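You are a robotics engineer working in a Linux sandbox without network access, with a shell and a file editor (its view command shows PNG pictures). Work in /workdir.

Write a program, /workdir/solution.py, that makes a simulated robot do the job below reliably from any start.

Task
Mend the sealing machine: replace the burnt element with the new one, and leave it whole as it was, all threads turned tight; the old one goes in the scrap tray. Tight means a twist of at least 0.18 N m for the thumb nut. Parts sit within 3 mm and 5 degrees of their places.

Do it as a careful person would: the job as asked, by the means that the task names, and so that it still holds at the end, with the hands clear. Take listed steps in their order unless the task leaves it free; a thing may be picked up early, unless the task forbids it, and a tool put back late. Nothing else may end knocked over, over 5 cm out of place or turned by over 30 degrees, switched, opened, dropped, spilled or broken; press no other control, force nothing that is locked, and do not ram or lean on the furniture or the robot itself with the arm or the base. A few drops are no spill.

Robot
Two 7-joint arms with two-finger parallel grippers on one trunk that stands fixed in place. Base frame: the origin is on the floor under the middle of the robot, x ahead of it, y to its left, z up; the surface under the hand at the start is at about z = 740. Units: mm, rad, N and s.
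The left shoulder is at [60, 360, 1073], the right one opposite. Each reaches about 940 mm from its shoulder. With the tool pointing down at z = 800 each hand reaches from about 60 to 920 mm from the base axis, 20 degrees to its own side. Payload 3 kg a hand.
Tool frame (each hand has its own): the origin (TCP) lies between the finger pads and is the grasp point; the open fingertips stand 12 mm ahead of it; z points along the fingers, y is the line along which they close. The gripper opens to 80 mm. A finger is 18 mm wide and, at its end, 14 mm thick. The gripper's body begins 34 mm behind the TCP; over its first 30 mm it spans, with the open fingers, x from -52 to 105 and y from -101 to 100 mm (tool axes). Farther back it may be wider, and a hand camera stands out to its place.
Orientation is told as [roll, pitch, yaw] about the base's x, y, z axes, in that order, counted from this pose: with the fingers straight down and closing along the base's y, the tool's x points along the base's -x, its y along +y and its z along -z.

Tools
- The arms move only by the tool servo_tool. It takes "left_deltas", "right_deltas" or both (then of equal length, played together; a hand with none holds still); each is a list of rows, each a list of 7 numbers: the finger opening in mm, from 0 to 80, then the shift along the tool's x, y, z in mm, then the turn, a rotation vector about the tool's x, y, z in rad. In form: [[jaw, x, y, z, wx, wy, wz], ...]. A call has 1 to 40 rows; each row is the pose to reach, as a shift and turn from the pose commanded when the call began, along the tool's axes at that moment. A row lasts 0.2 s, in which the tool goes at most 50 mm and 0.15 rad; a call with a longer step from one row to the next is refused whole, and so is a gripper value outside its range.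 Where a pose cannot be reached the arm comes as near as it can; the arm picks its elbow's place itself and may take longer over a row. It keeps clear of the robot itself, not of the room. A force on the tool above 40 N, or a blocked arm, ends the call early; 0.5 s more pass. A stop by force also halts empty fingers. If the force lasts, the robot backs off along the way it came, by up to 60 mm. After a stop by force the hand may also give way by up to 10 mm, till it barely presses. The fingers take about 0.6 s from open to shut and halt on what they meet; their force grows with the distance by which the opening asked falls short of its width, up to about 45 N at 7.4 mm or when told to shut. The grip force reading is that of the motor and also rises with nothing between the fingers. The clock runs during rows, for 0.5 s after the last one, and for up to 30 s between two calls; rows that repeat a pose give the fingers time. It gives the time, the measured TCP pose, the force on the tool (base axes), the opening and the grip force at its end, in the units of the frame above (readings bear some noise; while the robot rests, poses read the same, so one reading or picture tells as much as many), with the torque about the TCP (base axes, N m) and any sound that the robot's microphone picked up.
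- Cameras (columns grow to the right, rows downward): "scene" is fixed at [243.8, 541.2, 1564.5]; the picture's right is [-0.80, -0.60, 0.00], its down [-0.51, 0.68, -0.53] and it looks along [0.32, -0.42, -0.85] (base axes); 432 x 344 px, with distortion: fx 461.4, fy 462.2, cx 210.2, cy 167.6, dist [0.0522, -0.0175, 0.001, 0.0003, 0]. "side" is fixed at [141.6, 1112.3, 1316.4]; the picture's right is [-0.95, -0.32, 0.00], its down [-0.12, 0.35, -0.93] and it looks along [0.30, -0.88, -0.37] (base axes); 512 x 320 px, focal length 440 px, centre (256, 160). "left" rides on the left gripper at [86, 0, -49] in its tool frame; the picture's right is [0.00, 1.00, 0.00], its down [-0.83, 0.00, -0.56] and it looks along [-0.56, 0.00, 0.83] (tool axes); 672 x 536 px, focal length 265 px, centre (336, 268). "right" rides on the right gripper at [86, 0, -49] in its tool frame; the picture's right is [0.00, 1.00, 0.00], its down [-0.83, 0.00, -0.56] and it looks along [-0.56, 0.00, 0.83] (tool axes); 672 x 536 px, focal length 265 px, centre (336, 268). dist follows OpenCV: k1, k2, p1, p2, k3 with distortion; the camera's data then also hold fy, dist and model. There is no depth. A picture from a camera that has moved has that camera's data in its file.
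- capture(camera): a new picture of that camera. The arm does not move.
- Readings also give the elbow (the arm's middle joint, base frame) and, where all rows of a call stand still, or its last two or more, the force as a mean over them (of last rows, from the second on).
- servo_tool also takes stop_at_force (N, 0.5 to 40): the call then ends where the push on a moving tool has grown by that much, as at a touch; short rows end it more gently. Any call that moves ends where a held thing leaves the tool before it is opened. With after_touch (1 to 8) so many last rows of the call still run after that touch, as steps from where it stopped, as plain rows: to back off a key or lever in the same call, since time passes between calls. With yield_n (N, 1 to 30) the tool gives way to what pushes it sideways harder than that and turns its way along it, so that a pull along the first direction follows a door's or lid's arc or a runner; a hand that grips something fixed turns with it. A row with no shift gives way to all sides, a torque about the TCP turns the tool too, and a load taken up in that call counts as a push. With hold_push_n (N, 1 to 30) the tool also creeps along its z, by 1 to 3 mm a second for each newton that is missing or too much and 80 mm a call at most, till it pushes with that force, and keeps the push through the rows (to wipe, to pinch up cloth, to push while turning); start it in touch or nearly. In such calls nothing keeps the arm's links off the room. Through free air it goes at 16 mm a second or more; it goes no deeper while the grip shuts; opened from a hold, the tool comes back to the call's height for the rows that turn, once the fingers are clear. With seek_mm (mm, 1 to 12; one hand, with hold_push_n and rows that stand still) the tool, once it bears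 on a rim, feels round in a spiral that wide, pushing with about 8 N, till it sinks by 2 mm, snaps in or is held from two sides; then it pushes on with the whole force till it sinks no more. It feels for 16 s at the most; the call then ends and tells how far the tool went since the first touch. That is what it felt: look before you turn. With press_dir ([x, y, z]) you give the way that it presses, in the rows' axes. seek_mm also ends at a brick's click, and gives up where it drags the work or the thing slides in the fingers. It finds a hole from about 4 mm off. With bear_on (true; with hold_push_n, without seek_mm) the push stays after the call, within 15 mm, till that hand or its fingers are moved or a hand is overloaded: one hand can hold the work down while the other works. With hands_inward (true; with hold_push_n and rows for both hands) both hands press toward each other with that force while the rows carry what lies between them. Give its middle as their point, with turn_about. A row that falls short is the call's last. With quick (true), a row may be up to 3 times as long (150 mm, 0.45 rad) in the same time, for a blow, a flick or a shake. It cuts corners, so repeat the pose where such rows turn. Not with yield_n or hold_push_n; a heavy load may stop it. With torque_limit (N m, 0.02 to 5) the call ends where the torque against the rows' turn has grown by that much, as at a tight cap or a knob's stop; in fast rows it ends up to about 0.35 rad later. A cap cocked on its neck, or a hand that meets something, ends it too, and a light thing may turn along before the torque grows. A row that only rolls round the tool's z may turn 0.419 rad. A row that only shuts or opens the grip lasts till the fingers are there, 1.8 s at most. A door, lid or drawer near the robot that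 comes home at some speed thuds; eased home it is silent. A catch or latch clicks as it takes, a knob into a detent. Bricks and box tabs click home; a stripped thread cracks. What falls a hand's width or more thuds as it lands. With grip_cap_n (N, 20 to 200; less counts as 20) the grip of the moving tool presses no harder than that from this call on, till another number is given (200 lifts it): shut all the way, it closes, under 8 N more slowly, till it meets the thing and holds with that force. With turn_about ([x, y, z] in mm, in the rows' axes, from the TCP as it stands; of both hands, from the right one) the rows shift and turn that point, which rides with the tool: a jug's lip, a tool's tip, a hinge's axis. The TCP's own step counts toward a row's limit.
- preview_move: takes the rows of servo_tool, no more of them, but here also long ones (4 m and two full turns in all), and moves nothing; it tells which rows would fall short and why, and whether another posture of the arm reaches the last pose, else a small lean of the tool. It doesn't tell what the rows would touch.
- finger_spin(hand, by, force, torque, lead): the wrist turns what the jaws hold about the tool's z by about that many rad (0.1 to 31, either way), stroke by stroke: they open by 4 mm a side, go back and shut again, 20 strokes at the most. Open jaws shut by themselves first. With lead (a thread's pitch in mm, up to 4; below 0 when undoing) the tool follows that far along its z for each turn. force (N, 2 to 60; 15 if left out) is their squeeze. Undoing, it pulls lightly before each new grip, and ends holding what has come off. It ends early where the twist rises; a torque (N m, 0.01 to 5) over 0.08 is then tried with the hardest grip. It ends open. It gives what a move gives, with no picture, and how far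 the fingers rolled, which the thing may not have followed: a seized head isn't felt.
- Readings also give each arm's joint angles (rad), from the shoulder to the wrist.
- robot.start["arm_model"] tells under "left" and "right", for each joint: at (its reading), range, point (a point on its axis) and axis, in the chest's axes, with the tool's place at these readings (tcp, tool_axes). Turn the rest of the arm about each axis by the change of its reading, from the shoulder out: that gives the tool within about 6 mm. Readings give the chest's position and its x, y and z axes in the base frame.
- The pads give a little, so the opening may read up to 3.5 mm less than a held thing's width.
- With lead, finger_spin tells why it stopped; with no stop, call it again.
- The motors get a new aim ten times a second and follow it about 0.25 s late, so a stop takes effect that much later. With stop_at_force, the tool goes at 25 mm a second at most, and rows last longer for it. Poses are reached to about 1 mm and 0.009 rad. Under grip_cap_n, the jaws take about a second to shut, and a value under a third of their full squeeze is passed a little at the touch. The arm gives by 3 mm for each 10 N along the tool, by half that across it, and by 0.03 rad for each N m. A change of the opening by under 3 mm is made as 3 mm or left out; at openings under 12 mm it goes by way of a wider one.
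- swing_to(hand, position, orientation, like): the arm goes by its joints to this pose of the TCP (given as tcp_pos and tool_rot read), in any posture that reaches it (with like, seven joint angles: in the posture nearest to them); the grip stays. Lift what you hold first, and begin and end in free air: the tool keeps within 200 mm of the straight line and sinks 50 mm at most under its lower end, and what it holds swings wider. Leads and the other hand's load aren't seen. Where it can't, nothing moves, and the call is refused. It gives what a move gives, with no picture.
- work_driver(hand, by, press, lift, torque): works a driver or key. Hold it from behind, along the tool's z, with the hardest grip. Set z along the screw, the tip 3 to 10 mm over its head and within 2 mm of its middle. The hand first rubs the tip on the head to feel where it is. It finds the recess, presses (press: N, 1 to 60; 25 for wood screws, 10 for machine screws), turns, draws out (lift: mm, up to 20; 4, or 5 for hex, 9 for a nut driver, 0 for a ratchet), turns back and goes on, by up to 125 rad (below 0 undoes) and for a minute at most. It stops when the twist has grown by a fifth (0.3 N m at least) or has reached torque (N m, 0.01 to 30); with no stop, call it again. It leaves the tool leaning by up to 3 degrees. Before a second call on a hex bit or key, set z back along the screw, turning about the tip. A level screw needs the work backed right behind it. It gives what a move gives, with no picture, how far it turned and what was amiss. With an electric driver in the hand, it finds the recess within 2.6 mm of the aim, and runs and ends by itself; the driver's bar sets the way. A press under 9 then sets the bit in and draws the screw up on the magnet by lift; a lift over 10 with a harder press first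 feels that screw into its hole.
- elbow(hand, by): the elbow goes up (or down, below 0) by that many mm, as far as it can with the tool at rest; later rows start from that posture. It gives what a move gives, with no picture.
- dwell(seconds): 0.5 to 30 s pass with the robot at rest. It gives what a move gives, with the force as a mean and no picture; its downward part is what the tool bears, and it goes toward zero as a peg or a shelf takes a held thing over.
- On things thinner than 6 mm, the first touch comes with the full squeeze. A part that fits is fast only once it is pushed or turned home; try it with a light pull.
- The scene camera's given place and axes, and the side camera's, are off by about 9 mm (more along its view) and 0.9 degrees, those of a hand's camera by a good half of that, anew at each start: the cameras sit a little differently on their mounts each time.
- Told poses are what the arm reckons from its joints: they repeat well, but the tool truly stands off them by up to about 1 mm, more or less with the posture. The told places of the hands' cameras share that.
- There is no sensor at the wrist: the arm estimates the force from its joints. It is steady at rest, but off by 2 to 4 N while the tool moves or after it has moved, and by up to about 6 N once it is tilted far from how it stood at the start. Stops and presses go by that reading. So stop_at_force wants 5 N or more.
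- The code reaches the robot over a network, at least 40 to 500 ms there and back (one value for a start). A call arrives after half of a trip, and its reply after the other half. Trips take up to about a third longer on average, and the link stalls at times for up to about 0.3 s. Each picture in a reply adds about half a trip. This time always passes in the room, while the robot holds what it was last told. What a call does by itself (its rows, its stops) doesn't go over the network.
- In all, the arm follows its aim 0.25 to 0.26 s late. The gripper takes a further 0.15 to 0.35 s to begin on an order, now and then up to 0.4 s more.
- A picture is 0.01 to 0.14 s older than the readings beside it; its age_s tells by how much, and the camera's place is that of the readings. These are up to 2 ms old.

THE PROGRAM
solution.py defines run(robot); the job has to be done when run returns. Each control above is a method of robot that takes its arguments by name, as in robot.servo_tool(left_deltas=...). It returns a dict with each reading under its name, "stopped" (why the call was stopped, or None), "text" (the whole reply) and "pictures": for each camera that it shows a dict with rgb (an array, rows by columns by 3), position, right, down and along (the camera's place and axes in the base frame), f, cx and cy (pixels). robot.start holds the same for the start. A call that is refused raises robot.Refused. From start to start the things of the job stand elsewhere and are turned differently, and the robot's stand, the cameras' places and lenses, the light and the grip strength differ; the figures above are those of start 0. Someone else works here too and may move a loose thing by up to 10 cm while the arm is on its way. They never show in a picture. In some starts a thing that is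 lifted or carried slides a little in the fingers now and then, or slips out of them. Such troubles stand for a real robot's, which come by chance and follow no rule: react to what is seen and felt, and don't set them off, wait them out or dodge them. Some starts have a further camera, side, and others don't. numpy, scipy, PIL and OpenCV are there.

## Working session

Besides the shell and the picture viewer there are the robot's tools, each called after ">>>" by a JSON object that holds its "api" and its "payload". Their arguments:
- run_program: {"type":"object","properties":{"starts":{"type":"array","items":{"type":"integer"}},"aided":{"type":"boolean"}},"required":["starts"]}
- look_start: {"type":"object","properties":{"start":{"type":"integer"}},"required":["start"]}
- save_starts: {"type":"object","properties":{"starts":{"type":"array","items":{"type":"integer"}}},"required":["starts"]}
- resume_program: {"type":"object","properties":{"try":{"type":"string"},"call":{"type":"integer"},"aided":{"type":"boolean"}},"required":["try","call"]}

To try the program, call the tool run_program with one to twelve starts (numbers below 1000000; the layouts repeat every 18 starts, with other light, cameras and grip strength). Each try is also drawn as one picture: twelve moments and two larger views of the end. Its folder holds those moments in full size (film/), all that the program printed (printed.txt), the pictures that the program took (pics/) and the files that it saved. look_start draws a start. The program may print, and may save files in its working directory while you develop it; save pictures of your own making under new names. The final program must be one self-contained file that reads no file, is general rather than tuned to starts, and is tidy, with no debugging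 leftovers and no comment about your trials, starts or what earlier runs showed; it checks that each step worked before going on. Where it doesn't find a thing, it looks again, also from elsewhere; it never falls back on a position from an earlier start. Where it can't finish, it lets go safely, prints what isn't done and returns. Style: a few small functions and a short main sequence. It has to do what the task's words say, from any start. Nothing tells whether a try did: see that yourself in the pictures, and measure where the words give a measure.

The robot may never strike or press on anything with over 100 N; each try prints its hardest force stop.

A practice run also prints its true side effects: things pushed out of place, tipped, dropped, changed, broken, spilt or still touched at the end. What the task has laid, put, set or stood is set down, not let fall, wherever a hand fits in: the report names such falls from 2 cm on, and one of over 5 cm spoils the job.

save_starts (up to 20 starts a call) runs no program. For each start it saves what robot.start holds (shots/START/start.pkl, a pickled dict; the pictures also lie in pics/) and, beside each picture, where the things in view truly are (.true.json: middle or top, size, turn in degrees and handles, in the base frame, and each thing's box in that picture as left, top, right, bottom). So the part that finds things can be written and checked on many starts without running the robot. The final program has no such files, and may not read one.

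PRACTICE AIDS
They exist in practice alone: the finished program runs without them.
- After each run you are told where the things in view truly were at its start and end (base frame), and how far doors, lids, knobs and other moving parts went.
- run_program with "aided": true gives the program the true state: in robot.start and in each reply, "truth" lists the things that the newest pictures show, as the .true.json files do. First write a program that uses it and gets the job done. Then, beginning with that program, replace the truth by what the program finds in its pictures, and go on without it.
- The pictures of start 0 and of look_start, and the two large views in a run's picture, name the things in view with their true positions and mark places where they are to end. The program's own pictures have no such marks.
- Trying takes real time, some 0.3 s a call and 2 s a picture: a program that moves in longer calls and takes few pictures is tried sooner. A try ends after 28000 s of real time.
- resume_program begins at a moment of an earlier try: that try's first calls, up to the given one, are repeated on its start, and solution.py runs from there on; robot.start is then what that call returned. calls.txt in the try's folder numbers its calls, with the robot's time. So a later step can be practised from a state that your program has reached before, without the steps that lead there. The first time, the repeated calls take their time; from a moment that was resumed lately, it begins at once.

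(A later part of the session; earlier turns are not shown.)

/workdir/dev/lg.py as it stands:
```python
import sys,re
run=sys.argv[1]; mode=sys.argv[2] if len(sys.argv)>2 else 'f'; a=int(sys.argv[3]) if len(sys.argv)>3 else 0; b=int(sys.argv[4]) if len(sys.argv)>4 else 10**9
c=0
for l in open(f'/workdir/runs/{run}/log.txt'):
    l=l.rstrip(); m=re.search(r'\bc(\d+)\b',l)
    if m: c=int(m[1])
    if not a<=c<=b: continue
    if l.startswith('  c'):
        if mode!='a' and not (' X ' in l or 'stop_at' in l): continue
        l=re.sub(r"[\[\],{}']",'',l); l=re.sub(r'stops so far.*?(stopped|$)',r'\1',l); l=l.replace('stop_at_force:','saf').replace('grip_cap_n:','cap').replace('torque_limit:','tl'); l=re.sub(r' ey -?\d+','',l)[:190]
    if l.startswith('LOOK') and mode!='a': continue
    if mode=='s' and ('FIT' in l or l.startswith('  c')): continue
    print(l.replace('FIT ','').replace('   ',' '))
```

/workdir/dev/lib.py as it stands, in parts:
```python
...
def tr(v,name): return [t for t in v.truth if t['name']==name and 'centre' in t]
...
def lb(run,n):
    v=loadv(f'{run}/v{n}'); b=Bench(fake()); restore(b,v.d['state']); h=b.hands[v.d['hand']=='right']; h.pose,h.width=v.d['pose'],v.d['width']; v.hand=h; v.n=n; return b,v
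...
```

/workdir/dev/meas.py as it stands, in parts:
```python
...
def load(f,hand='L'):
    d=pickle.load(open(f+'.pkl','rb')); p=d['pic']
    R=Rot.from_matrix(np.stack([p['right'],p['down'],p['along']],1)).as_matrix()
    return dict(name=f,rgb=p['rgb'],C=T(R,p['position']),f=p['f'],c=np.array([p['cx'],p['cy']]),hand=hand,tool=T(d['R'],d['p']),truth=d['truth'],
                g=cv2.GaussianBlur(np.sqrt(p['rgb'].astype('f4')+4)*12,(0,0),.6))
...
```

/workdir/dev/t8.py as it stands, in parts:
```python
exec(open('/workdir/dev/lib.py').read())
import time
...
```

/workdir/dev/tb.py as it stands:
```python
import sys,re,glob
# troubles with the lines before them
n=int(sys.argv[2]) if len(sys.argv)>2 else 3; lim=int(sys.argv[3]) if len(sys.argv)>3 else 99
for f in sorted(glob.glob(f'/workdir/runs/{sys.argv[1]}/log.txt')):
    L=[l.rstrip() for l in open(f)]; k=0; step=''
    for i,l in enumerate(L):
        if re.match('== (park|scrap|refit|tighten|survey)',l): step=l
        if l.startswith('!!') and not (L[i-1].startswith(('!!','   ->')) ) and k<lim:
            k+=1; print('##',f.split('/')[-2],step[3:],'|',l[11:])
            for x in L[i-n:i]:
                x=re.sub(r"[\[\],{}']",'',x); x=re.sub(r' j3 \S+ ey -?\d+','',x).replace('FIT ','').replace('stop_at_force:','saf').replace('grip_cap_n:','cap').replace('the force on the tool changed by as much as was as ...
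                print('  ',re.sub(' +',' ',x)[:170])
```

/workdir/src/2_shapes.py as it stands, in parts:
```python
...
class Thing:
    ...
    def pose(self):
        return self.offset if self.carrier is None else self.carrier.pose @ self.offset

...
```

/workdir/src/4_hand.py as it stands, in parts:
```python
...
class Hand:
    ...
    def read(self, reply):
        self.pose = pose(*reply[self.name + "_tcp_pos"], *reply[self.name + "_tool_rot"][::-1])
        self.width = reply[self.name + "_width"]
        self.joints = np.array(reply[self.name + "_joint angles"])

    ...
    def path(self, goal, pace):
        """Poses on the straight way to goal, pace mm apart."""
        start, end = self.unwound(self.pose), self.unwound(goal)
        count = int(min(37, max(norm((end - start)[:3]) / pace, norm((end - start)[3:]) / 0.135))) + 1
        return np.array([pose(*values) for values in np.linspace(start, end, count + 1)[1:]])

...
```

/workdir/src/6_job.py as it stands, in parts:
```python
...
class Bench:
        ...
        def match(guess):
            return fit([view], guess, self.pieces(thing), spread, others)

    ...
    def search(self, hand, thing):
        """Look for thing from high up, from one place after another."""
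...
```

```bash
cd /workdir && python3 dev/tb.py '023_start0' 5 6; python3 dev/tb.py '023_start10' 7 2
```

```text
## 023_start0 refit press arm c500 t1273 cpu57 | refit the press arm does not sit right
    v87 machine s20 q0.15 at 586.9 63.2 797.1 | -2036 -2 17 d 6.7 -1.4 -0.9 | 6 -2 17
    v87 machine s20 q0.12 at 608.7 106.0 797.1 | -2036 -4 2 d -7.8 -1.1 -0.9 | 5 -4 2
    v87 machine s3 q0.91 at 572.2 33.4 797.7 | -2036 0 -0 d -0.1 2.1 -0.3 | -18 0 -0
    v87 press arm s3 q0.68 at 568.9 34.3 810.8 | 1119 1 -0 d -0.6 3.3 -0.2 | 13 1 -0
    v87 press arm s4 q0.72 at 569.6 35.5 811.1 | 1120 8 -1 d 0.8 3.3 0.1 | 14 8 -1
## 023_start0 refit press arm c554 t1382 cpu70 | refit the press arm does not sit right
    v97 machine s20 q0.11 at 600.3 88.9 797.3 | -2036 -5 -3 d -15.6 -1.1 -0.7 | 6 -5 -3
    v97 machine s20 q0.08 at 603.4 95.1 797.3 | -2036 -4 -3 d 11.0 -0.9 -0.7 | 6 -4 -3
    v97 machine s3 q0.78 at 575.4 39.6 797.8 | -2036 -0 -0 d 0.0 -0.0 -0.2 | -0 -0 -0
    v97 press arm s3 q0.62 at 575.4 39.3 811.0 | 1107 0 -0 d -0.2 -0.1 -0.0 | 1 0 -0
    v97 press arm s4 q0.75 at 574.9 38.1 810.0 | 1105 9 0 d -1.5 -0.2 -1.0 | -0 9 0
## 023_start0 refit press arm c605 t1478 cpu87 | refit the press arm does not sit right
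    v105 machine s20 q0.26 at 587.8 64.3 797.4 | -2036 -2 -2 d 5.3 -1.0 -0.6 | 6 -2 -2
    v105 machine s20 q0.14 at 602.1 92.8 797.2 | -2037 5 2 d 4.3 -2.3 -0.8 | 4 5 2
    v105 machine s3 q0.77 at 575.4 39.6 797.7 | -2036 0 -0 d 0.0 1.5 -0.3 | -16 0 -0
    v105 press arm s3 q0.43 at 573.5 40.3 810.9 | 1127 0 -0 d -0.2 2.0 -0.1 | 21 0 -0
    v105 press arm s4 q0.78 at 573.0 39.6 808.6 | 1126 2 -1 d -1.0 2.1 -2.4 | 20 2 -1
## 023_start0 refit press arm c653 t1571 cpu100 | refit the machine is not seen clearly
   LOOK v122 c728 right 386.0 -120.2 1110.0 | -1 -1 -3
    v122 machine s20 q0.51 at 572.1 33.8 797.9 | -2037 -2 -4 d -0.2 -0.8 -0.1 | -0 -2 -4
    v122 machine s20 q0.50 at 571.9 33.8 798.0 | -2037 -1 -3 d 0.8 -4.3 0.0 | 5 -1 -3
    v122 machine s20 q0.50 at 571.6 33.5 798.6 | -2039 -3 -4 d -32.0 -7.4 0.6 | 53 -3 -4
    v122 machine s20 q0.49 at 573.5 34.2 794.6 | -2031 -3 -0 d 33.3 -2.9 -3.4 | 11 -3 -0
## 023_start0 refit press arm c728 t1724 cpu130 | refit the right hand did not get through
    v122 machine s20 q0.49 at 573.5 34.2 794.6 | -2031 -3 -0 d 33.3 -2.9 -3.4 | 11 -3 -0
   !! TROUBLE refit the machine is not seen clearly
    -> refit machine 0.0 -0.0 13.0 | 3142 0 0
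   == refit press arm c728 t1724 cpu130
    c729 t1729 r n7 385.2 -288.3 1109.2 0.0 0.0 0.003 w 42.1 F 0.2 1.6 0.0 Tz -0.12 X the right forearm leant on something up to 39 N stopped in row 6 (right hand): the arm 
## 023_start0 refit press arm c729 t1729 cpu130 | refit the right hand did not get through
    c729 t1729 r n7 385.2 -288.3 1109.2 0.0 0.0 0.003 w 42.1 F 0.2 1.6 0.0 Tz -0.12 X the right forearm leant on something up to 39 N stopped in row 6 (right hand): the arm 
   !! TROUBLE refit the right hand did not get through
    -> refit machine 0.0 -0.0 13.0 | 3142 0 0
   == refit press arm c729 t1729 cpu130
    c730 t1731 r n4 385.0 -293.2 1108.2 0.0 0.0 0.005 w 42.1 F 1.6 1.0 -0.8 Tz 0.14 X the right forearm leant on something up to 31 N stopped in row 2 (right hand): the arm 
## 023_start10 refit press arm c507 t1380 cpu55 | take the press arm is not where it was
    v82 press arm s4 q0.92 at 632.7 -443.8 739.1 | 365 -8 -3 d -0.1 -0.0 -0.2 | -0 -3 -2
    c522 t1411 r n3 627.7 -445.2 880.5 0.368 0.003 0.002 w 52.0 F 0.9 0.6 -0.8 Tz 0.06
    c523 t1413 r n5 627.8 -446.4 821.6 0.368 0.003 0.002 w 52.0 F 1.8 0.9 -0.2 Tz 0.11
    c524 t1415 r n14 saf 8 628.3 -445.9 797.0 0.366 0.002 -0.004 w 52.0 F 1.1 0.0 0.8 Tz 0.11 X stopped in row 7 (right hand): touch
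   LOOK v83 c525 right 628.2 -445.8 796.8 | 366 2 -2
    v83 press arm s3 q0.39 at 634.0 -446.9 739.3 | 330 -6 -1 d 0.0 -3.4 0.0 | -35 -0 0
    v83 press arm s4 q0.39 at 633.9 -446.5 741.3 | 333 -24 1 d 0.0 -3.0 2.0 | -32 -18 2
## 023_start10 refit press arm c525 t1415 cpu57 | take the fingers did not get round the press arm
    v90 press arm s4 q0.85 at 642.4 5.0 740.2 | -1755 -1 -0 d 0.0 -0.0 0.0 | -0 -0 -0
    c552 t1470 r n3 643.0 9.1 880.9 -1.452 -0.004 0.002 w 52.0 F 0.1 0.9 -1.3 Tz 0.17
    c553 t1472 r n5 644.1 10.0 823.0 -1.445 0.003 0.002 w 52.0 F 0.8 0.0 3.6 Tz 0.04
    c554 t1473 r n14 saf 8 643.7 9.9 823.0 -1.445 0.003 0.004 w 52.0 F 2.5 0.6 1.4 Tz 0.12 X stopped in row 3 (right hand): touch
   LOOK v91 c555 right 643.2 10.9 822.7 | -1446 4 2
    v91 press arm s3 q0.85 at 640.3 5.4 740.2 | -1774 -1 -0 d -0.0 -2.1 -0.0 | -19 0 0
    v91 press arm s4 q0.78 at 639.7 4.7 744.5 | -1780 -56 1 d 0.8 -2.6 4.4 | -24 -55 1
```

```bash
cd /workdir && python3 dev/tb.py '023_start9' 4 5; python3 dev/tb.py '023_start11' 6 3
```

```text
## 023_start9 park press arm c32 t68 cpu16 | take a part slipped out of the right hand
    c44 t86 r n2 cap 200 359.3 34.0 836.0 1.564 0.002 0.007 w 32.0 F 0.3 -2.1 -0.6 Tz -0.03 X head pan tilt: 0.194 0.967
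    c45 t88 r n6 saf 18 359.3 33.6 838.0 1.564 0.002 0.007 w 32.0 F -0.3 -1.5 -2.3 Tz -0.09 X head pan tilt: 0.194 0.967
    c46 t91 r n13 359.6 33.5 869.4 1.564 0.002 0.007 w 32.0 F -0.4 -0.9 -2.2 Tz 0.01 X head pan tilt: 0.194 0.967
    c47 t92 r n4 359.3 34.2 900.0 1.564 0.002 0.007 w 0.0 F -1.1 -1.8 0.0 Tz 0.1 X head pan tilt: 0.194 0.967 stopped in row 3 (right hand): the held thing left the tool
## 023_start9 park clamp frame c191 t548 cpu79 | set_down the clamp frame does not go down
    v34 clamp frame s8 q0.61 at 820.6 353.2 766.8 | -1099 -195 -3 d 2.1 1.3 -0.3 | 2 -191 -4
    c218 t597 l n4 saf 10 805.2 377.8 781.9 -1.105 0.194 0.005 w 47.7 F -0.7 -0.1 0.2 Tz -0.02 X head pan tilt: 0.194 0.967
    c219 t599 l n32 saf 6 805.6 377.6 779.7 -1.106 0.194 0.005 w 47.7 F -1.9 2.1 0.9 Tz -0.06 X head pan tilt: 0.194 0.967 stopped in row 5 (left hand): touch
    c220 t601 l n7 805.4 377.8 798.5 -1.103 0.194 0.0 w 47.7 F -0.7 1.5 -2.4 Tz -0.02 X head pan tilt: 0.194 0.967
## 023_start9 park clamp frame c220 t601 cpu82 | set_down the clamp frame does not go down
    c231 t623 l n3 336.7 596.5 785.0 -1.576 0.326 0.012 w 47.7 F 0.5 0.4 -0.7 Tz 0.18 X head pan tilt: 0.194 0.967
    c232 t624 l n3 335.9 596.4 784.8 -1.576 0.326 0.01 w 47.7 F 1.5 -0.7 -1.1 Tz 0.23 X head pan tilt: 0.194 0.967
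    c233 t631 l n31 saf 6 336.3 596.5 757.0 -1.576 0.333 0.011 w 47.7 F -0.9 0.3 0.2 Tz 0.21 X head pan tilt: 0.194 0.967
    c234 t633 l n7 336.2 596.9 776.0 -1.576 0.326 0.012 w 47.7 F -0.1 0.1 -3.0 Tz 0.01 X head pan tilt: 0.194 0.967
## 023_start9 scrap burnt element c278 t713 cpu86 | take a part slipped out of the right hand
    c291 t736 r n3 360.4 70.7 813.2 1.559 0.003 0.0 w 33.6 F -0.3 -0.2 -0.2 Tz 0.12 X head pan tilt: 0.194 0.967
    c292 t738 r n2 cap 20 360.2 70.7 813.2 1.559 0.003 0.0 w 13.1 F -0.1 0.2 -0.6 Tz 0.16 X head pan tilt: 0.194 0.967
    c293 t740 r n6 saf 18 360.5 70.7 815.8 1.559 0.003 -0.002 w 13.1 F -0.5 0.0 -0.7 Tz 0.03 X head pan tilt: 0.194 0.967
    c294 t741 r n7 360.1 70.9 829.8 1.559 0.003 -0.002 w 1.6 F -0.3 -1.4 -0.9 Tz 0.0 X head pan tilt: 0.194 0.967 stopped in row 5 (right hand): the held thing left the tool
## 023_start9 scrap burnt element c294 t741 cpu88 | scrap the right hand did not get through
    -> retrieve None 642.1 -199.5 740.0 | -1503 0 0
    c341 t843 r n10 643.5 -225.0 899.7 -1.492 -0.044 -0.002 w 23.4 F 0.2 -1.4 0.0 Tz -0.06 X head pan tilt: 0.194 0.967
    c342 t845 r n7 420.4 -249.2 899.7 -1.492 0.0 -0.002 w 23.4 F 0.1 -1.1 -0.1 Tz 0.07 X head pan tilt: 0.194 0.967
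    c343 t848 r n14 394.2 -315.5 1053.6 -0.396 -0.003 0.007 w 23.4 F -0.1 -0.3 1.0 Tz -0.08 X the right forearm leant on something up to 23 N head pan tilt: 0.194 0.967 stop
## 023_start11 park clamp frame c140 t437 cpu22 | take a part slipped out of the left hand
    v28 clamp frame s4 q0.71 at 488.5 66.2 800.6 | -1764 -5 -3 d 0.1 0.4 0.3 | 1 -4 -2
    c153 t458 l n3 493.9 93.4 814.5 -1.761 0.002 0.002 w 67.8 F -0.7 -0.8 -0.9 Tz 0.15
    c154 t459 l n3 494.0 93.5 814.5 -1.761 0.002 0.002 w 67.8 F -0.7 -0.6 -0.8 Tz 0.16
    c155 t461 l n2 cap 200 494.0 94.1 814.5 -1.761 0.002 0.002 w 47.7 F 0.3 -0.3 -0.2 Tz 0.18
    c156 t463 l n6 saf 18 493.6 94.2 816.5 -1.759 0.002 0.002 w 47.7 F -0.8 -0.8 -2.6 Tz 0.11
    c157 t464 l n9 493.4 93.9 831.5 -1.759 0.002 0.002 w 10.2 F -0.9 0.1 -1.2 Tz -0.06 X stopped in row 6 (left hand): the held thing left the tool
## 023_start11 park clamp frame c157 t464 cpu24 | set_down the clamp frame does not go down
    c165 t482 l n4 saf 10 446.3 619.3 775.2 -1.285 0.0 0.005 w 0.0 F -0.8 -1.6 -2.0 Tz 0.13
    c166 t483 l n3 446.3 619.3 775.3 -1.276 0.0 0.005 w 0.0 F -0.2 -0.4 -1.2 Tz 0.19
    c167 t485 l n3 446.8 618.4 775.2 -1.284 0.0 0.005 w 0.0 F -0.6 -0.5 -0.6 Tz 0.19
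    c168 t486 l n3 446.5 619.2 775.1 -1.284 0.0 0.005 w 0.0 F -0.8 -0.4 -1.6 Tz 0.15
    c169 t492 l n31 saf 6 445.7 618.9 752.4 -1.284 0.0 0.005 w 0.0 F -0.7 -0.5 -0.9 Tz 0.01 X stopped in row 26 (left hand): touch
    c170 t493 l n7 445.5 619.3 771.4 -1.284 0.0 0.005 w 0.0 F -1.0 -0.8 -0.7 Tz 0.08
## 023_start11 park clamp frame c170 t493 cpu25 | retrieve the clamp frame is not to be seen
    c202 t573 l swing 559.9 300.0 1079.9 j3 0.009
   LOOK v36 c203 left 559.9 300.2 1079.9 | 2 3 -5
    v36 clamp frame s20 q0.00 at 453.7 591.9 740.0 | -1284 -0 -0 d -0.3 -0.0 0.0 | -0 -0 -0
    c204 t576 l n7 519.5 119.5 1079.9 -0.6 0.0 0.0 w 80.0 F -0.4 -0.7 -1.5 Tz 0.17
   LOOK v37 c205 left 519.6 120.0 1079.9 | -601 1 -0
    v37 clamp frame s20 q0.00 at 453.8 591.7 740.0 | -1284 0 0 d 0.0 0.0 0.0 | 0 0 0
```

```bash
cd /workdir && python3 dev/lg.py 023_start0 a 500 556 | grep -v "machine s20 q0.[0-3]" | sed 's/head pan tilt: [0-9. -]*//; s/the force on the tool changed by as much as was asked/touch/; s/; the comm.*//' | cut -c1-170
```

```text
LOOK v77 c500 left 624.7 138.8 823.4 | -2031 -1 -6
 v77 thumb nut s3 q0.85 at 624.1 139.0 803.0 | -2028 -0 -0  d 0.5 -0.1 0.0 | 0 -0 -0
 v77 thumb nut s4 q0.84 at 624.2 139.0 803.1 | -2028 -3 -0  d 0.5 -0.1 0.1 | 1 -3 -0
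 -> tighten machine -116.5 -0.1 5.0 | 0 -0 -0
== refit press arm c500 t1273 cpu57
  c501 t1275 l n8  624.3 138.5 900.4 -2.032 0.0 -0.002 w 38.2 F -1.8 0.6 1.4 Tz -0.17 j3 0.056
  c502 t1277 l n8  460.7 300.9 899.4 -2.032 -0.002 -0.004 w 38.2 F -1.6 -0.7 1.1 Tz -0.28 j3 -0.019
  c503 t1281 l n18  385.7 339.8 1109.8 0.0 -0.003 -0.004 w 38.2 F -1.3 -0.2 2.1 Tz -0.3 j3 0.209
  c504 t1283 l n2 cap 200 385.8 339.8 1109.8 0.0 -0.003 -0.004 w 80.0 F -1.3 -0.3 2.1 Tz -0.29 j3 0.209
LOOK v78 c505 right 386.7 -340.1 1110.3 | 1 -2 0
  c506 t1286 r n11  451.6 -250.5 899.4 1.11 0.002 0.004 w 79.8 F 0.1 -0.8 1.4 Tz -0.08 j3 0.045
  c507 t1289 r n9  569.9 31.0 899.9 1.115 0.0 0.0 w 79.8 F 1.0 0.9 -0.6 Tz -0.14 j3 0.187
LOOK v79 c508 right 569.2 31.4 899.8 | 1115 1 -0
 v79 machine s20 q0.46 at 572.2 33.7 797.7 | -2036 -1 -1  d 0.9 -0.2 -0.3 | -8 -1 -1
 v79 machine s3 q0.81 at 571.5 32.3 797.9 | -2036 0 -0  d 1.5 -0.0 -0.1 | 0 0 -0
== take press arm c508 t1289 cpu59
  c509 t1292 r n9  452.6 -251.0 899.6 1.115 0.0 0.0 w 79.8 F -0.1 -0.1 0.3 Tz 0.05 j3 0.084
  c510 t1294 r n6  451.7 -249.9 900.5 0.653 0.0 0.0 w 79.8 F 0.6 -0.3 0.2 Tz -0.04 j3 0.115
  c511 t1297 r n10  755.5 -351.0 900.3 0.655 0.0 0.0 w 79.8 F -0.3 -0.2 0.7 Tz -0.07 j3 0.014
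LOOK v80 c512 right 755.5 -350.5 900.3 | 654 0 -0
 v80 press arm s20 q0.89 at 759.8 -347.2 739.5 | 653 3 -0  d 0.9 -0.1 -0.4 | 0 3 -0
 v80 press arm s3 q0.89 at 759.9 -347.2 739.5 | 653 3 -0  d 0.1 -0.0 -0.0 | -0 0 -0
 v80 press arm s4 q0.84 at 760.4 -346.8 739.3 | 653 5 -0  d 0.7 0.0 -0.2 | 0 2 -0
  c513 t1298 r n3  755.6 -350.8 879.3 0.655 0.0 0.0 w 51.8 F 0.5 0.6 -1.9 Tz 0.07 j3 0.014
  c514 t1300 r n5  756.9 -349.7 822.4 0.655 0.0 0.0 w 51.8 F 0.9 0.0 -0.3 Tz 0.18 j3 0.016
  c515 t1304 r n14 saf 8 755.5 -350.4 764.4 0.646 0.001 0.0 w 51.8 F 0.5 2.1 0.1 Tz 0.02 j3 0.014
LOOK v81 c516 right 755.2 -350.3 764.4 | 645 1 -0
 v81 press arm s3 q0.83 at 760.2 -347.4 739.3 | 650 2 -0  d 0.1 -0.4 -0.2 | -2 -1 0
 v81 press arm s4 q0.81 at 760.4 -347.0 738.5 | 654 11 -0  d 0.5 -0.1 -1.0 | 1 8 0
  c517 t1305 r n3  757.2 -350.6 764.4 0.655 0.0 0.0 w 51.8 F 0.4 2.2 0.7 Tz -0.02 j3 0.016
  c518 t1306 r n3  755.4 -350.4 764.6 0.655 0.0 0.0 w 51.8 F 1.1 1.8 -0.2 Tz -0.13 j3 0.016
  c519 t1307 r n3  756.2 -349.7 764.5 0.646 0.0 0.0 w 51.8 F 0.2 1.4 0.1 Tz -0.19 j3 0.014
  c520 t1308 r n3  756.6 -350.5 764.2 0.646 0.002 0.0 w 51.8 F -0.1 1.5 0.5 Tz -0.09 j3 0.014
  c521 t1310 r n2 cap 200 756.4 -350.4 764.3 0.647 0.0 0.0 w 32.0 F -0.8 2.6 1.3 Tz -0.13 j3 0.014
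  c522 t1312 r n6 saf 18 756.9 -351.6 766.5 0.646 0.002 0.0 w 32.0 F -0.1 1.3 -2.4 Tz -0.12 j3 0.014
  c523 t1315 r n13  756.8 -351.1 797.7 0.646 0.002 0.0 w 32.0 F 0.2 1.1 -3.1 Tz -0.16 j3 -0.009
  c524 t1317 r n7  755.9 -351.1 900.3 0.646 0.002 0.0 w 32.0 F 0.5 0.5 -2.4 Tz -0.05 j3 -0.005
 -> take right 4.8 0.0 -25.0 | 0 0 -0
== set_down press arm c524 t1317 cpu59
  c525 t1320 r n10  451.7 -251.0 898.7 0.646 0.002 0.0 w 32.0 F 0.2 0.4 -2.6 Tz -0.17 j3 0.101
  c526 t1321 r n6  452.6 -250.4 900.4 1.11 -0.002 0.002 w 32.0 F 0.3 0.9 -3.4 Tz -0.12 j3 0.07
  c527 t1324 r n9  569.8 28.4 900.7 1.107 -0.003 -0.002 w 32.0 F 1.3 0.7 -2.5 Tz -0.11 j3 0.204
  c528 t1326 r n8 saf 10 569.5 27.8 873.7 1.107 -0.003 -0.002 w 32.0 F 0.9 -0.5 -2.1 Tz 0.12 j3 0.197
LOOK v82 c529 right 568.9 28.1 873.9 | 1106 -3 -3
 v82 press arm s2 q0.85 at 571.7 32.4 848.3 | 1102 1 -1  d 0.1 -0.6 -0.6 | -4 3 2
 v82 press arm s8 q0.84 at 572.6 34.1 848.1 | 1101 2 -1  d 2.0 -0.6 -0.8 | -4 5 2
  c530 t1328 r n4 saf 10 569.5 27.7 868.2 1.107 -0.003 -0.002 w 32.0 F -0.6 0.1 -1.9 Tz 0.07 j3 0.195
  c531 t1329 r n3  568.0 27.7 868.6 1.107 -0.003 -0.002 w 32.0 F -0.6 0.5 -2.1 Tz -0.06 j3 0.195
  c532 t1330 r n3  568.9 28.3 868.7 1.107 -0.003 -0.002 w 32.0 F 0.5 -0.2 -2.0 Tz -0.1 j3 0.195
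  c533 t1336 r n40 saf 6 568.4 27.4 843.4 1.105 0.005 -0.004 w 32.0 F -1.2 -0.1 -1.3 Tz 0.12 j3 0.185 X stopped in row 27 (right hand): touch;
  c534 t1344 r n2 hold_push_n: 8 seek_mm: 3 567.6 31.5 835.5 1.129 -0.065 0.003 w 32.0 F 0.9 2.0 -3.6 Tz -0.38 j3 0.213 X the right tool went since the first touch: -0.9 
  c535 t1346 r n2 cap 200 568.2 31.5 837.3 1.142 -0.054 0.0 w 42.1 F 0.1 1.0 -0.3 Tz -0.07 j3 0.211
  c536 t1347 r n5  567.2 29.1 866.8 1.142 -0.054 0.0 w 42.1 F -0.7 0.9 -0.8 Tz -0.1 j3 0.225
 -> set_down machine -0.0 0.0 13.0 | 3142 0 0
  c537 t1349 r n5  567.0 29.2 900.0 1.142 -0.054 0.0 w 42.1 F 1.2 -0.2 -0.6 Tz -0.05 j3 0.239
  c538 t1350 r swing 566.8 29.5 899.7 j3 0.042
  c539 t1351 r n3  569.2 27.7 900.7 1.108 0.005 0.002 w 42.1 F 0.7 0.6 1.0 Tz -0.09 j3 0.023
LOOK v83 c540 right 568.9 28.0 900.7 | 1107 4 1
  c541 t1356 r n9  452.1 -249.9 899.1 1.107 -0.002 -0.001 w 42.1 F 0.7 0.2 -0.9 Tz -0.09 j3 -0.103
  c542 t1358 r n11  385.8 -120.4 1109.7 -0.002 -0.005 0.0 w 42.1 F 0.3 0.7 0.2 Tz -0.15 j3 0.22
LOOK v84 c543 right 385.8 -120.6 1109.8 | -2 -5 0
 v84 machine s20 q0.50 at 572.2 32.8 797.8 | -2041 1 -6  d -0.7 0.4 -0.2 | -4 1 -6
 v84 machine s20 q0.52 at 572.9 32.7 797.5 | -2042 2 -3  d -2.7 -1.6 -0.5 | -1 2 -3
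 v84 machine s20 q0.52 at 572.4 32.6 798.0 | -2042 0 -4  d -33.3 -0.9 -0.0 | -1 0 -4
 v84 machine s20 q0.50 at 572.3 33.2 797.4 | -2039 1 -5  d 30.7 -2.2 -0.6 | 3 1 -5
  c544 t1363 r n11  451.7 -249.7 899.8 1.1 0.005 0.002 w 42.1 F -0.7 1.2 1.1 Tz -0.1 j3 -0.127
  c545 t1365 r n9  569.3 28.3 900.3 1.098 -0.003 -0.002 w 42.1 F 1.2 1.0 0.4 Tz -0.19 j3 0.049
LOOK v85 c546 right 569.0 28.4 900.2 | 1096 -4 -3
  c547 t1370 r n9  453.4 -250.6 900.7 1.1 0.002 0.003 w 42.1 F 0.6 1.0 0.5 Tz 0.0 j3 -0.073
  c548 t1373 r n11  386.4 -119.8 1110.6 -0.002 -0.002 0.002 w 42.1 F 0.2 1.6 -0.2 Tz -0.22 j3 0.223
  c549 t1374 r swing 386.4 -119.8 1110.7 j3 0.07
LOOK v86 c550 right 386.4 -120.0 1111.0 | -2 -2 1
 v86 machine s20 q0.50 at 572.6 32.7 797.9 | -2042 2 -2  d -0.2 0.2 -0.1 | -0 2 -2
 v86 machine s20 q0.52 at 572.5 32.9 797.8 | -2042 2 -3  d -2.6 -2.1 -0.2 | -0 2 -3
 v86 machine s20 q0.46 at 567.9 34.6 799.4 | -2018 -3 -2  d -32.9 -5.9 1.4 | 24 -3 -2
 v86 machine s20 q0.48 at 573.1 33.0 797.4 | -2042 2 -0  d 30.5 -1.3 -0.6 | -0 2 -0
  c551 t1378 r n11  451.9 -249.5 899.5 1.101 0.003 0.002 w 42.1 F 0.4 0.6 -0.2 Tz 0.04 j3 -0.307
  c552 t1380 r swing 451.8 -249.5 899.5 j3 -0.141
  c553 t1382 r n9  570.0 28.9 900.1 1.099 0.002 0.0 w 42.1 F 0.0 1.0 0.2 Tz 0.12 j3 0.115
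LOOK v87 c554 right 569.4 29.0 899.9 | 1099 1 -1
 v87 machine s20 q0.46 at 570.3 34.2 797.0 | -2018 4 14  d 9.2 -1.9 -1.0 | 24 4 14
 v87 machine s3 q0.91 at 572.2 33.4 797.7 | -2036 0 -0  d -0.1 2.1 -0.3 | -18 0 -0
 v87 press arm s3 q0.68 at 568.9 34.3 810.8 | 1119 1 -0  d -0.6 3.3 -0.2 | 13 1 -0
 v87 press arm s4 q0.72 at 569.6 35.5 811.1 | 1120 8 -1  d 0.8 3.3 0.1 | 14 8 -1
!! TROUBLE refit the press arm does not sit right
 -> refit machine 0.6 -3.3 12.8 | -3128 1 -0
== refit press arm c554 t1382 cpu70
  c555 t1387 r n9  452.6 -251.0 899.7 1.099 0.002 0.0 w 42.1 F 0.3 0.7 0.5 Tz -0.16 j3 0.002
  c556 t1390 r n11  385.3 -340.3 1109.7 0.0 -0.002 0.003 w 42.1 F 2.1 0.9 0.1 Tz 0.03 j3 0.033
```

```bash
cd /workdir && cat > dev/raw.py <<'EOF'
import sys,re
run=sys.argv[1]; a,b=int(sys.argv[2]),int(sys.argv[3]); c=0
for l in open(f'/workdir/runs/{run}/log.txt'):
    m=re.search(r'\bc(\d+)\b',l)
    if m: c=int(m[1])
    if a<=c<=b and l.startswith('  c'):
        l=re.sub(r"[\[\],{}']",'',l.rstrip()); l=re.sub(r'head pan tilt: [-0-9. ]*','',l); l=re.sub(r' F .* Tz \S+','',l); print(re.sub(' +',' ',l)[:230])
EOF
python3 dev/raw.py 023_start0 712 733; echo; python3 dev/raw.py 023_start9 338 350;  grep -c leant runs/02[0-3]*/log.txt | grep -v ":0"
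```

```text
 c713 t1696 r n11 451.5 -250.5 900.0 1.108 -0.002 0.0 w 42.1 j3 -0.33 ey -357
 c714 t1698 r swing 451.3 -250.4 900.7 j3 -0.077
 c715 t1700 r n9 570.4 28.9 899.3 1.108 -0.002 0.002 w 42.1 j3 0.089 ey -235
 c717 t1705 r n9 452.0 -250.5 900.5 1.108 0.0 -0.004 w 42.1 j3 -0.026 ey -347
 c718 t1707 r n11 387.1 -119.8 1110.1 0.0 0.007 0.002 w 42.1 j3 0.302 ey -359
 c719 t1709 r swing 386.8 -119.8 1110.2 j3 0.058
 c721 t1713 r n11 451.8 -249.6 899.5 1.108 0.0 0.004 w 42.1 j3 -0.319 ey -356
 c722 t1714 r swing 451.7 -249.6 899.5 j3 -0.021
 c723 t1717 r n9 569.8 29.3 900.2 1.106 0.0 0.004 w 42.1 j3 0.131 ey -239
 c725 t1721 r n9 452.4 -250.7 900.2 1.108 0.003 -0.002 w 42.1 j3 0.023 ey -345
 c726 t1724 r n11 385.4 -120.2 1110.3 -0.002 -0.002 -0.004 w 42.1 j3 0.304 ey -359
 c727 t1725 r swing 385.8 -120.6 1109.8 j3 0.059
 c729 t1729 r n7 385.2 -288.3 1109.2 0.0 0.0 0.003 w 42.1 j3 -0.175 ey -434 X the right forearm leant on something up to 39 N stopped in row 6 (right hand): the arm was blocked; the commanded pose is now the measured one
 c730 t1731 r n4 385.0 -293.2 1108.2 0.0 0.0 0.005 w 42.1 j3 -0.122 ey -420 X the right forearm leant on something up to 31 N stopped in row 2 (right hand): the arm was blocked (forearm on something outside); the commanded pose is
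 c731 t1732 r n4 385.7 -340.4 1109.8 0.0 -0.002 0.003 w 42.1 j3 -0.195 ey -420
 c732 t1733 r n2 grip_cap_n: 200 385.8 -340.3 1109.7 0.0 -0.002 0.003 w 80.0 j3 -0.195 ey -420

 c338 t837 r n25 stop_at_force: 6 643.8 -225.5 753.1 -1.492 -0.042 -0.002 w 13.4 j3 -0.045 ey -291 X stopped in row 20 (right hand): the force on the tool changed by as much as was asked; the commanded pose now lies on the rows li
 c339 t839 r n2 grip_cap_n: 20 643.8 -225.5 753.1 -1.492 -0.042 -0.002 w 23.4 j3 -0.045 ey -291 X 
 c340 t840 r n5 643.8 -225.0 783.3 -1.492 -0.044 -0.002 w 23.4 j3 -0.049 ey -294 X 
 c341 t843 r n10 643.5 -225.0 899.7 -1.492 -0.044 -0.002 w 23.4 j3 -0.063 ey -309 X 
 c342 t845 r n7 420.4 -249.2 899.7 -1.492 0.0 -0.002 w 23.4 j3 -0.031 ey -354 X 
 c343 t848 r n14 394.2 -315.5 1053.6 -0.396 -0.003 0.007 w 23.4 j3 -0.255 ey -432 X the right forearm leant on something up to 23 N stopped in row 11 (right hand): the arm was blocked (forearm on something outside); the commanded 
 c344 t850 r n5 392.6 -318.1 1056.3 -0.363 -0.003 0.004 w 23.4 j3 -0.202 ey -421 X the right forearm leant on something up to 48 N hardest press of base trunk or arm so far: 46 N stopped in row 2 (right hand): the arm was blocked;
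 c345 t851 r n5 389.8 -327.8 1080.6 -0.196 -0.005 0.003 w 23.4 j3 -0.239 ey -431 X the right forearm leant on something up to 14 N hardest press of base trunk or arm so far: 46 N stopped in row 3 (right hand): the arm was blocked 
 c346 t853 r n4 388.5 -330.9 1083.6 -0.16 -0.004 -0.002 w 23.4 j3 -0.185 ey -418 X the right forearm leant on something up to 48 N hardest press of base trunk or arm so far: 47 N stopped in row 2 (right hand): the arm was blocked 
 c347 t854 r n4 386.0 -339.5 1110.0 -0.004 0.003 -0.002 w 23.4 j3 -0.22 ey -427 X hardest press of base trunk or arm so far: 47 N
 c348 t856 r n2 grip_cap_n: 200 386.0 -339.5 1110.0 -0.004 0.003 -0.002 w 79.7 j3 -0.22 ey -427 X hardest press of base trunk or arm so far: 47 N
 c350 t860 r n14 419.8 -249.7 900.1 -1.501 0.002 0.0 w 79.7 j3 0.199 ey -341 X hardest press of base trunk or arm so far: 47 N
runs/021_start1/log.txt:2
runs/023_start0/log.txt:2
runs/023_start9/log.txt:4
```

```bash
cd /workdir && for r in runs/022_* runs/023_*; do echo "$r: $(awk '/== take press arm/{n++} n==1' $r/log.txt | grep -E 'FIT.*(machine s3|press arm s[34])' | head -5 | awk '{printf "%s %s %s d(%s %s %s) | ", $2,$(NF-17),$(NF-16),$(NF-6),$(NF-5),$(NF-4)}')"; done
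```

```text
runs/022_start0: v12 s3 q0.91 d(-0.3 0.1 -0.2) | v12 s3 q0.67 d(0.3 0.2 -0.1) | v12 s4 q0.80 d(1.4 -0.0 -2.2) | v13 s3 q0.51 d(0.5 0.2 0.1) | v13 s4 q0.84 d(-0.0 -0.7 4.1) | 
runs/022_start1: v12 s3 q0.91 d(-0.6 -0.0 -0.0) | v12 s3 q0.80 d(1.0 -0.2 -0.0) | v12 s4 q0.90 d(-1.3 -0.0 -1.3) | v13 s3 q0.80 d(0.1 0.4 -0.5) | v13 s4 q0.79 d(-1.3 0.3 -0.3) | 
runs/022_start2: v12 s3 q0.93 d(-0.2 -0.0 -0.1) | v12 s3 q0.86 d(-0.3 -0.2 0.0) | v12 s4 q0.81 d(-0.5 -0.2 0.9) | v13 s3 q0.87 d(0.2 -0.2 0.1) | v13 s4 q0.86 d(0.2 -0.2 0.2) | 
runs/022_start3: v12 s3 q0.91 d(-0.3 0.1 -0.3) | v12 s3 q0.68 d(0.1 0.1 -0.1) | v12 s4 q0.82 d(-0.9 0.1 -1.2) | v13 s3 q0.63 d(-0.0 0.5 0.5) | v13 s4 q0.90 d(-0.2 0.0 1.3) | 
runs/022_start5: v12 s3 q0.93 d(-0.6 -0.0 0.1) | v12 s3 q0.82 d(0.7 -0.2 -0.2) | v12 s4 q0.90 d(-0.8 -0.2 -0.3) | v13 s3 q0.89 d(0.1 0.1 0.4) | v13 s4 q0.90 d(-0.0 0.1 0.5) | 
runs/022_start6: v12 s3 q0.91 d(-0.5 -0.0 -0.0) | v12 s3 q0.82 d(1.3 -0.3 -0.0) | v12 s4 q0.85 d(-0.4 0.1 2.2) | v13 s3 q0.86 d(-0.1 0.4 0.0) | v13 s4 q0.82 d(-0.2 0.4 0.1) | 
runs/022_start7: v12 s3 q0.93 d(-0.5 -0.0 -0.1) | v12 s3 q0.74 d(0.2 -0.1 -0.2) | v12 s4 q0.73 d(-0.4 -0.4 1.6) | v13 s3 q0.87 d(-0.2 -0.5 -0.5) | v13 s4 q0.89 d(0.3 -0.5 -0.7) | 
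runs/022_start8: v12 s3 q0.89 d(-0.3 0.0 -0.1) | v12 s3 q0.61 d(0.2 0.2 0.2) | v12 s4 q0.79 d(-0.7 0.5 2.9) | v13 s3 q0.76 d(-0.0 -1.9 -0.5) | v13 s4 q0.89 d(0.0 -1.8 -0.2) | 
runs/023_start0: v12 s3 q0.94 d(0.1 0.0 -0.2) | v12 s3 q0.71 d(0.1 0.2 -0.2) | v12 s4 q0.83 d(1.6 -0.0 -2.4) | v13 s3 q0.80 d(-0.3 -0.2 -0.6) | v13 s4 q0.79 d(-0.1 -0.2 -1.2) | 
runs/023_start10: v12 s3 q0.95 d(-0.5 0.0 0.2) | v12 s3 q0.68 d(0.9 -0.0 -0.1) | v12 s4 q0.84 d(-0.4 -0.4 1.0) | v13 s3 q0.70 d(0.6 -0.3 0.1) | v13 s4 q0.82 d(0.7 -1.1 1.8) | 
runs/023_start11: v12 s3 q0.91 d(-0.3 0.1 -0.1) | v12 s3 q0.68 d(0.5 0.5 0.3) | v12 s4 q0.82 d(-0.2 0.7 1.1) | v13 s3 q0.83 d(0.0 -1.3 -0.3) | v13 s4 q0.83 d(0.3 -1.3 -0.4) | 
runs/023_start12: v12 s3 q0.89 d(0.1 0.1 -0.2) | v12 s3 q0.66 d(0.3 0.2 -0.3) | v12 s4 q0.64 d(0.5 1.4 4.3) | v13 s3 q0.90 d(0.4 -0.3 -0.7) | v13 s4 q0.92 d(0.3 -0.3 -1.0) | 
runs/023_start4: v12 s3 q0.95 d(-0.3 -0.0 -0.2) | v12 s3 q0.82 d(-0.2 -0.2 0.1) | v12 s4 q0.83 d(-0.1 -0.2 1.0) | v13 s3 q0.79 d(0.1 0.9 0.1) | v13 s4 q0.77 d(0.9 0.6 0.9) | 
runs/023_start9: v12 s3 q0.95 d(0.6 -0.0 0.1) | v12 s3 q0.80 d(-0.8 -0.1 0.1) | v12 s4 q0.75 d(-0.2 0.1 -0.2) | v13 s3 q0.72 d(-0.1 0.9 0.6) | v13 s4 q0.82 d(0.1 -0.5 3.6) | 
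```

```bash
cd /workdir && cat > dev/eb.py <<'EOF'
import sys,re,glob,collections
out=collections.Counter(); ex={}
for f in sorted(glob.glob(f'/workdir/runs/{sys.argv[1]}/log.txt')):
    prev={}
    for l in open(f):
        m=re.match(r'  c(\d+) t\d+ (\w) n\d+.*?\[([-\d.]+), ([-\d.]+), ([-\d.]+)\] \[([-\d.]+),.*j3 (\S+) ey (-?\d+)',l)
        if not m: continue
        h=m[2]; x,y,z,yaw,j3,ey=map(float,m.groups()[2:]); p=prev.get(h); prev[h]=(x,y,z,yaw,j3,ey)
        if p and h==sys.argv[3] and abs(ey)>float(sys.argv[2]) and abs(ey)>abs(p[5])+8:
            k=('high' if p[2]>1000 else 'low')+'->'+('high' if z>1000 else 'low'); out[k]+=1; ex.setdefault(k,[]).append((abs(ey),f.split('/')[-2][-7:],m[1],p,prev[h]))
for k in out:
    print(k,out[k])
    for e in sorted(ex[k],reverse=True)[:6]: print('  ',e)
EOF
python3 dev/eb.py '02[23]*' 395 r; grep -o '"arm_model".\{0,10\}' -r start0 | head -2; python3 - <<'EOF'
import pickle,glob
f=sorted(glob.glob('/workdir/shots/*/start.pkl'))[0]; d=pickle.load(open(f,'rb'))
for h in ('left','right'):
    print(h,[ (j['range'],j['axis']) for j in d['arm_model'][h]['joints']] if 'joints' in d['arm_model'][h] else d['arm_model'][h])
EOF
```

```text
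low->high 12
   (475.0, 'start10', '559', (508.9, -250.4, 901.5, -1.445, -0.255, -334.0), (386.0, -341.0, 1110.1, 0.002, -0.391, -475.0))
   (432.0, '_start9', '343', (420.4, -249.2, 899.7, -1.492, -0.031, -354.0), (394.2, -315.5, 1053.6, -0.396, -0.255, -432.0))
   (414.0, '_start2', '471', (556.7, -249.9, 901.1, 0.466, -0.159, -324.0), (385.9, -339.3, 1110.6, 0.0, -0.171, -414.0))
   (412.0, 'start12', '246', (559.5, -250.2, 900.3, -0.021, -0.117, -325.0), (385.6, -339.6, 1109.6, -0.002, -0.161, -412.0))
   (408.0, '_start8', '438', (458.8, -250.6, 900.4, 0.461, -0.148, -349.0), (385.9, -339.2, 1110.5, -0.002, -0.145, -408.0))
   (407.0, 'start12', '106', (560.2, -250.5, 900.8, 0.025, -0.103, -326.0), (387.0, -341.1, 1110.4, 0.005, -0.148, -407.0))
high->high 4
   (434.0, '_start0', '729', (385.4, -120.2, 1110.3, -0.002, 0.304, -359.0), (385.2, -288.3, 1109.2, 0.0, -0.175, -434.0))
   (431.0, '_start9', '345', (392.6, -318.1, 1056.3, -0.363, -0.202, -421.0), (389.8, -327.8, 1080.6, -0.196, -0.239, -431.0))
   (427.0, '_start9', '347', (388.5, -330.9, 1083.6, -0.16, -0.185, -418.0), (386.0, -339.5, 1110.0, -0.004, -0.22, -427.0))
   (399.0, '_start0', '710', (520.1, -119.3, 1079.9, 0.604, 0.044, -334.0), (385.6, -340.4, 1109.4, 0.0, -0.117, -399.0))
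low->low 3
   (408.0, '_start1', '590', (585.0, -491.7, 880.5, 0.281, -0.038, -397.0), (584.0, -492.3, 802.1, 0.272, -0.031, -408.0))
   (397.0, '_start6', '505', (505.6, -250.1, 899.4, 0.246, 0.213, -340.0), (685.6, -450.9, 900.0, 0.246, 0.054, -397.0))
   (397.0, '_start1', '589', (584.6, -491.9, 899.9, 0.281, -0.241, -380.0), (585.0, -491.7, 880.5, 0.281, -0.038, -397.0))
left {'at': [0.08186, -0.08133, 0.07994, 2.18306, 0.00768, 1.04039, 0.15882], 'range': [[-2.86234, 2.86234], [-1.72788, 1.72788], [-2.86234, 2.86234], [0.10472, 3.03687], [-2.86234, 2.86234], [-0.57596, 3.12414], [-3.64774, 2.07694]], 'point': [[60.0, 360.0, 0.0], [60.0, 360.0, 0.0], [34.4, 362.1, 315.0], [115.5, 348.8, 321.6], [483.7, 289.6, 198.3], [483.7, 289.6, 198.3], [570.5, 275.8, 91.2]], 'axis': [[0.0, 0.0, -1.0], [0.0818, 0.9966, 0.0], [0.081, -0.0067, -0.9967], [0.1608, 0.987, 0.0065], [-0.8515, 0.1354, 0.5065], [0.157, 0.9876, -0.0001], [0.0008, 0.0, 1.0]], 'slides': [False, False, False, False, False, False, False], 'tcp': [570.4, 275.8, -8.8], 'tool_axes': [[-1.0, -0.0012, 0.0008], [-0.0012, 1.0, 0.0], [-0.0008, 0.0, -1.0]]}
right {'at': [0.18134, -0.32568, 0.14992, 2.31221, 0.05271, 1.15227, 0.30177], 'range': [[-2.86234, 2.86234], [-1.72788, 1.72788], [-2.86234, 2.86234], [0.10472, 3.03687], [-2.86234, 2.86234], [-0.57596, 3.12414], [-3.64774, 2.07694]], 'point': [[60.0, -360.0, 0.0], [60.0, -360.0, 0.0], [-39.5, -378.2, 299.4], [34.3, -352.2, 325.5], [400.0, -233.6, 244.7], [400.0, -233.6, 244.7], [483.9, -207.4, 137.7]], 'axis': [[0.0, 0.0, 1.0], [-0.1804, 0.9836, 0.0], [-0.3147, -0.0577, 0.9474], [-0.3176, 0.947, -0.0478], [0.8722, 0.272, -0.4065], [-0.2976, 0.9547, 0.0003], [-0.0002, 0.0002, -1.0]], 'slides': [False, False, False, False, False, False, False], 'tcp': [483.9, -207.4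, 37.7], 'tool_axes': [[-1.0, -0.0004, 0.0002], [-0.0004, 1.0, 0.0002], [-0.0002, 0.0002, -1.0]]}
```

```bash
cd /workdir && cat > /tmp/t.py <<'EOF'
import sys,re,glob; sys.path.insert(0,'/workdir/dev')
from lib import *
# estimate against truth for the arm and machine in the refit of the arm
for run in sorted(glob.glob('/workdir/runs/023_*'))+sorted(glob.glob('/workdir/runs/022_*')):
    L=open(run+'/log.txt').read(); run=run.split('/')[-1]
    if '== refit press arm' not in L: continue
    S_=L[L.index('== refit press arm'):]
    if '== set_down' in S_: S2=S_[S_.index('== set_down'):]
    else: S2=S_
    m=re.search(r'FIT v(\d+) press arm s2 q\S+ at (\S+) (\S+) (\S+) \| (\S+) (\S+)',S2)
    if not m: print(run,'no'); continue
    b,v=lb(run,int(m[1])); M=b.machine.pose; est=pose(float(m[2]),float(m[3]),float(m[4]),float(m[5])/1e3,float(m[6])/1e3)
    ta=tr(v,'press arm'); tf=tr(v,'clamp frame')
    t=re.search(r"'stop_at_force': 6\} \[(\S+), (\S+), (\S+)\]",S2)
    if not ta or not tf: print(run,'not in truth',t and t[3]); continue
    R=M[:3,:3].T
    print(run,'est-seat',R@(est[:3,3]-M[:3,3]),'true arm-frame',R@(np.array(ta[0]['centre'])-tf[0]['centre']),'frame true-est',(R@(tf[0]['centre']-M[:3,3]))[:2],'yaw',ta[0]['yaw'],tf[0]['yaw'],'touch z',t and t[3], 'pitch',m[6])
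print(ta)
EOF
python3 /tmp/t.py
```

```text
023_start0 est-seat [-0.14  0.16 50.3 ] true arm-frame [14.76 -0.42 67.  ] frame true-est [-1.25  1.05] yaw -117.0 -116.0 touch z 843.4 pitch 1
023_start10 no
023_start12 est-seat [ 0.37 -0.45 50.9 ] true arm-frame [15.61 -1.13 67.  ] frame true-est [-0.61  1.42] yaw -113.0 -113.0 touch z 839.1 pitch 5
023_start4 est-seat [ 0.29  1.69 51.4 ] true arm-frame [12.78  0.82 68.  ] frame true-est [ 1.4  -0.13] yaw -133.0 -133.0 touch z 835.7 pitch 5
023_start9 est-seat [ 0.75  0.88 50.9 ] true arm-frame [15.01 -0.89 68.  ] frame true-est [-0.95  1.17] yaw -90.0 -90.0 touch z 843.5 pitch 7
022_start0 no
022_start1 no
022_start2 no
022_start3 no
022_start5 no
022_start6 no
022_start7 no
022_start8 no
[{'name': 'press arm', 'centre': [361.0, 27.0, 873.0], 'size': [330.0, 60.0, 46.0], 'yaw': -90.0, 'tilt': 0, 'foot_top_z': [849.0, 896.0]}]
```

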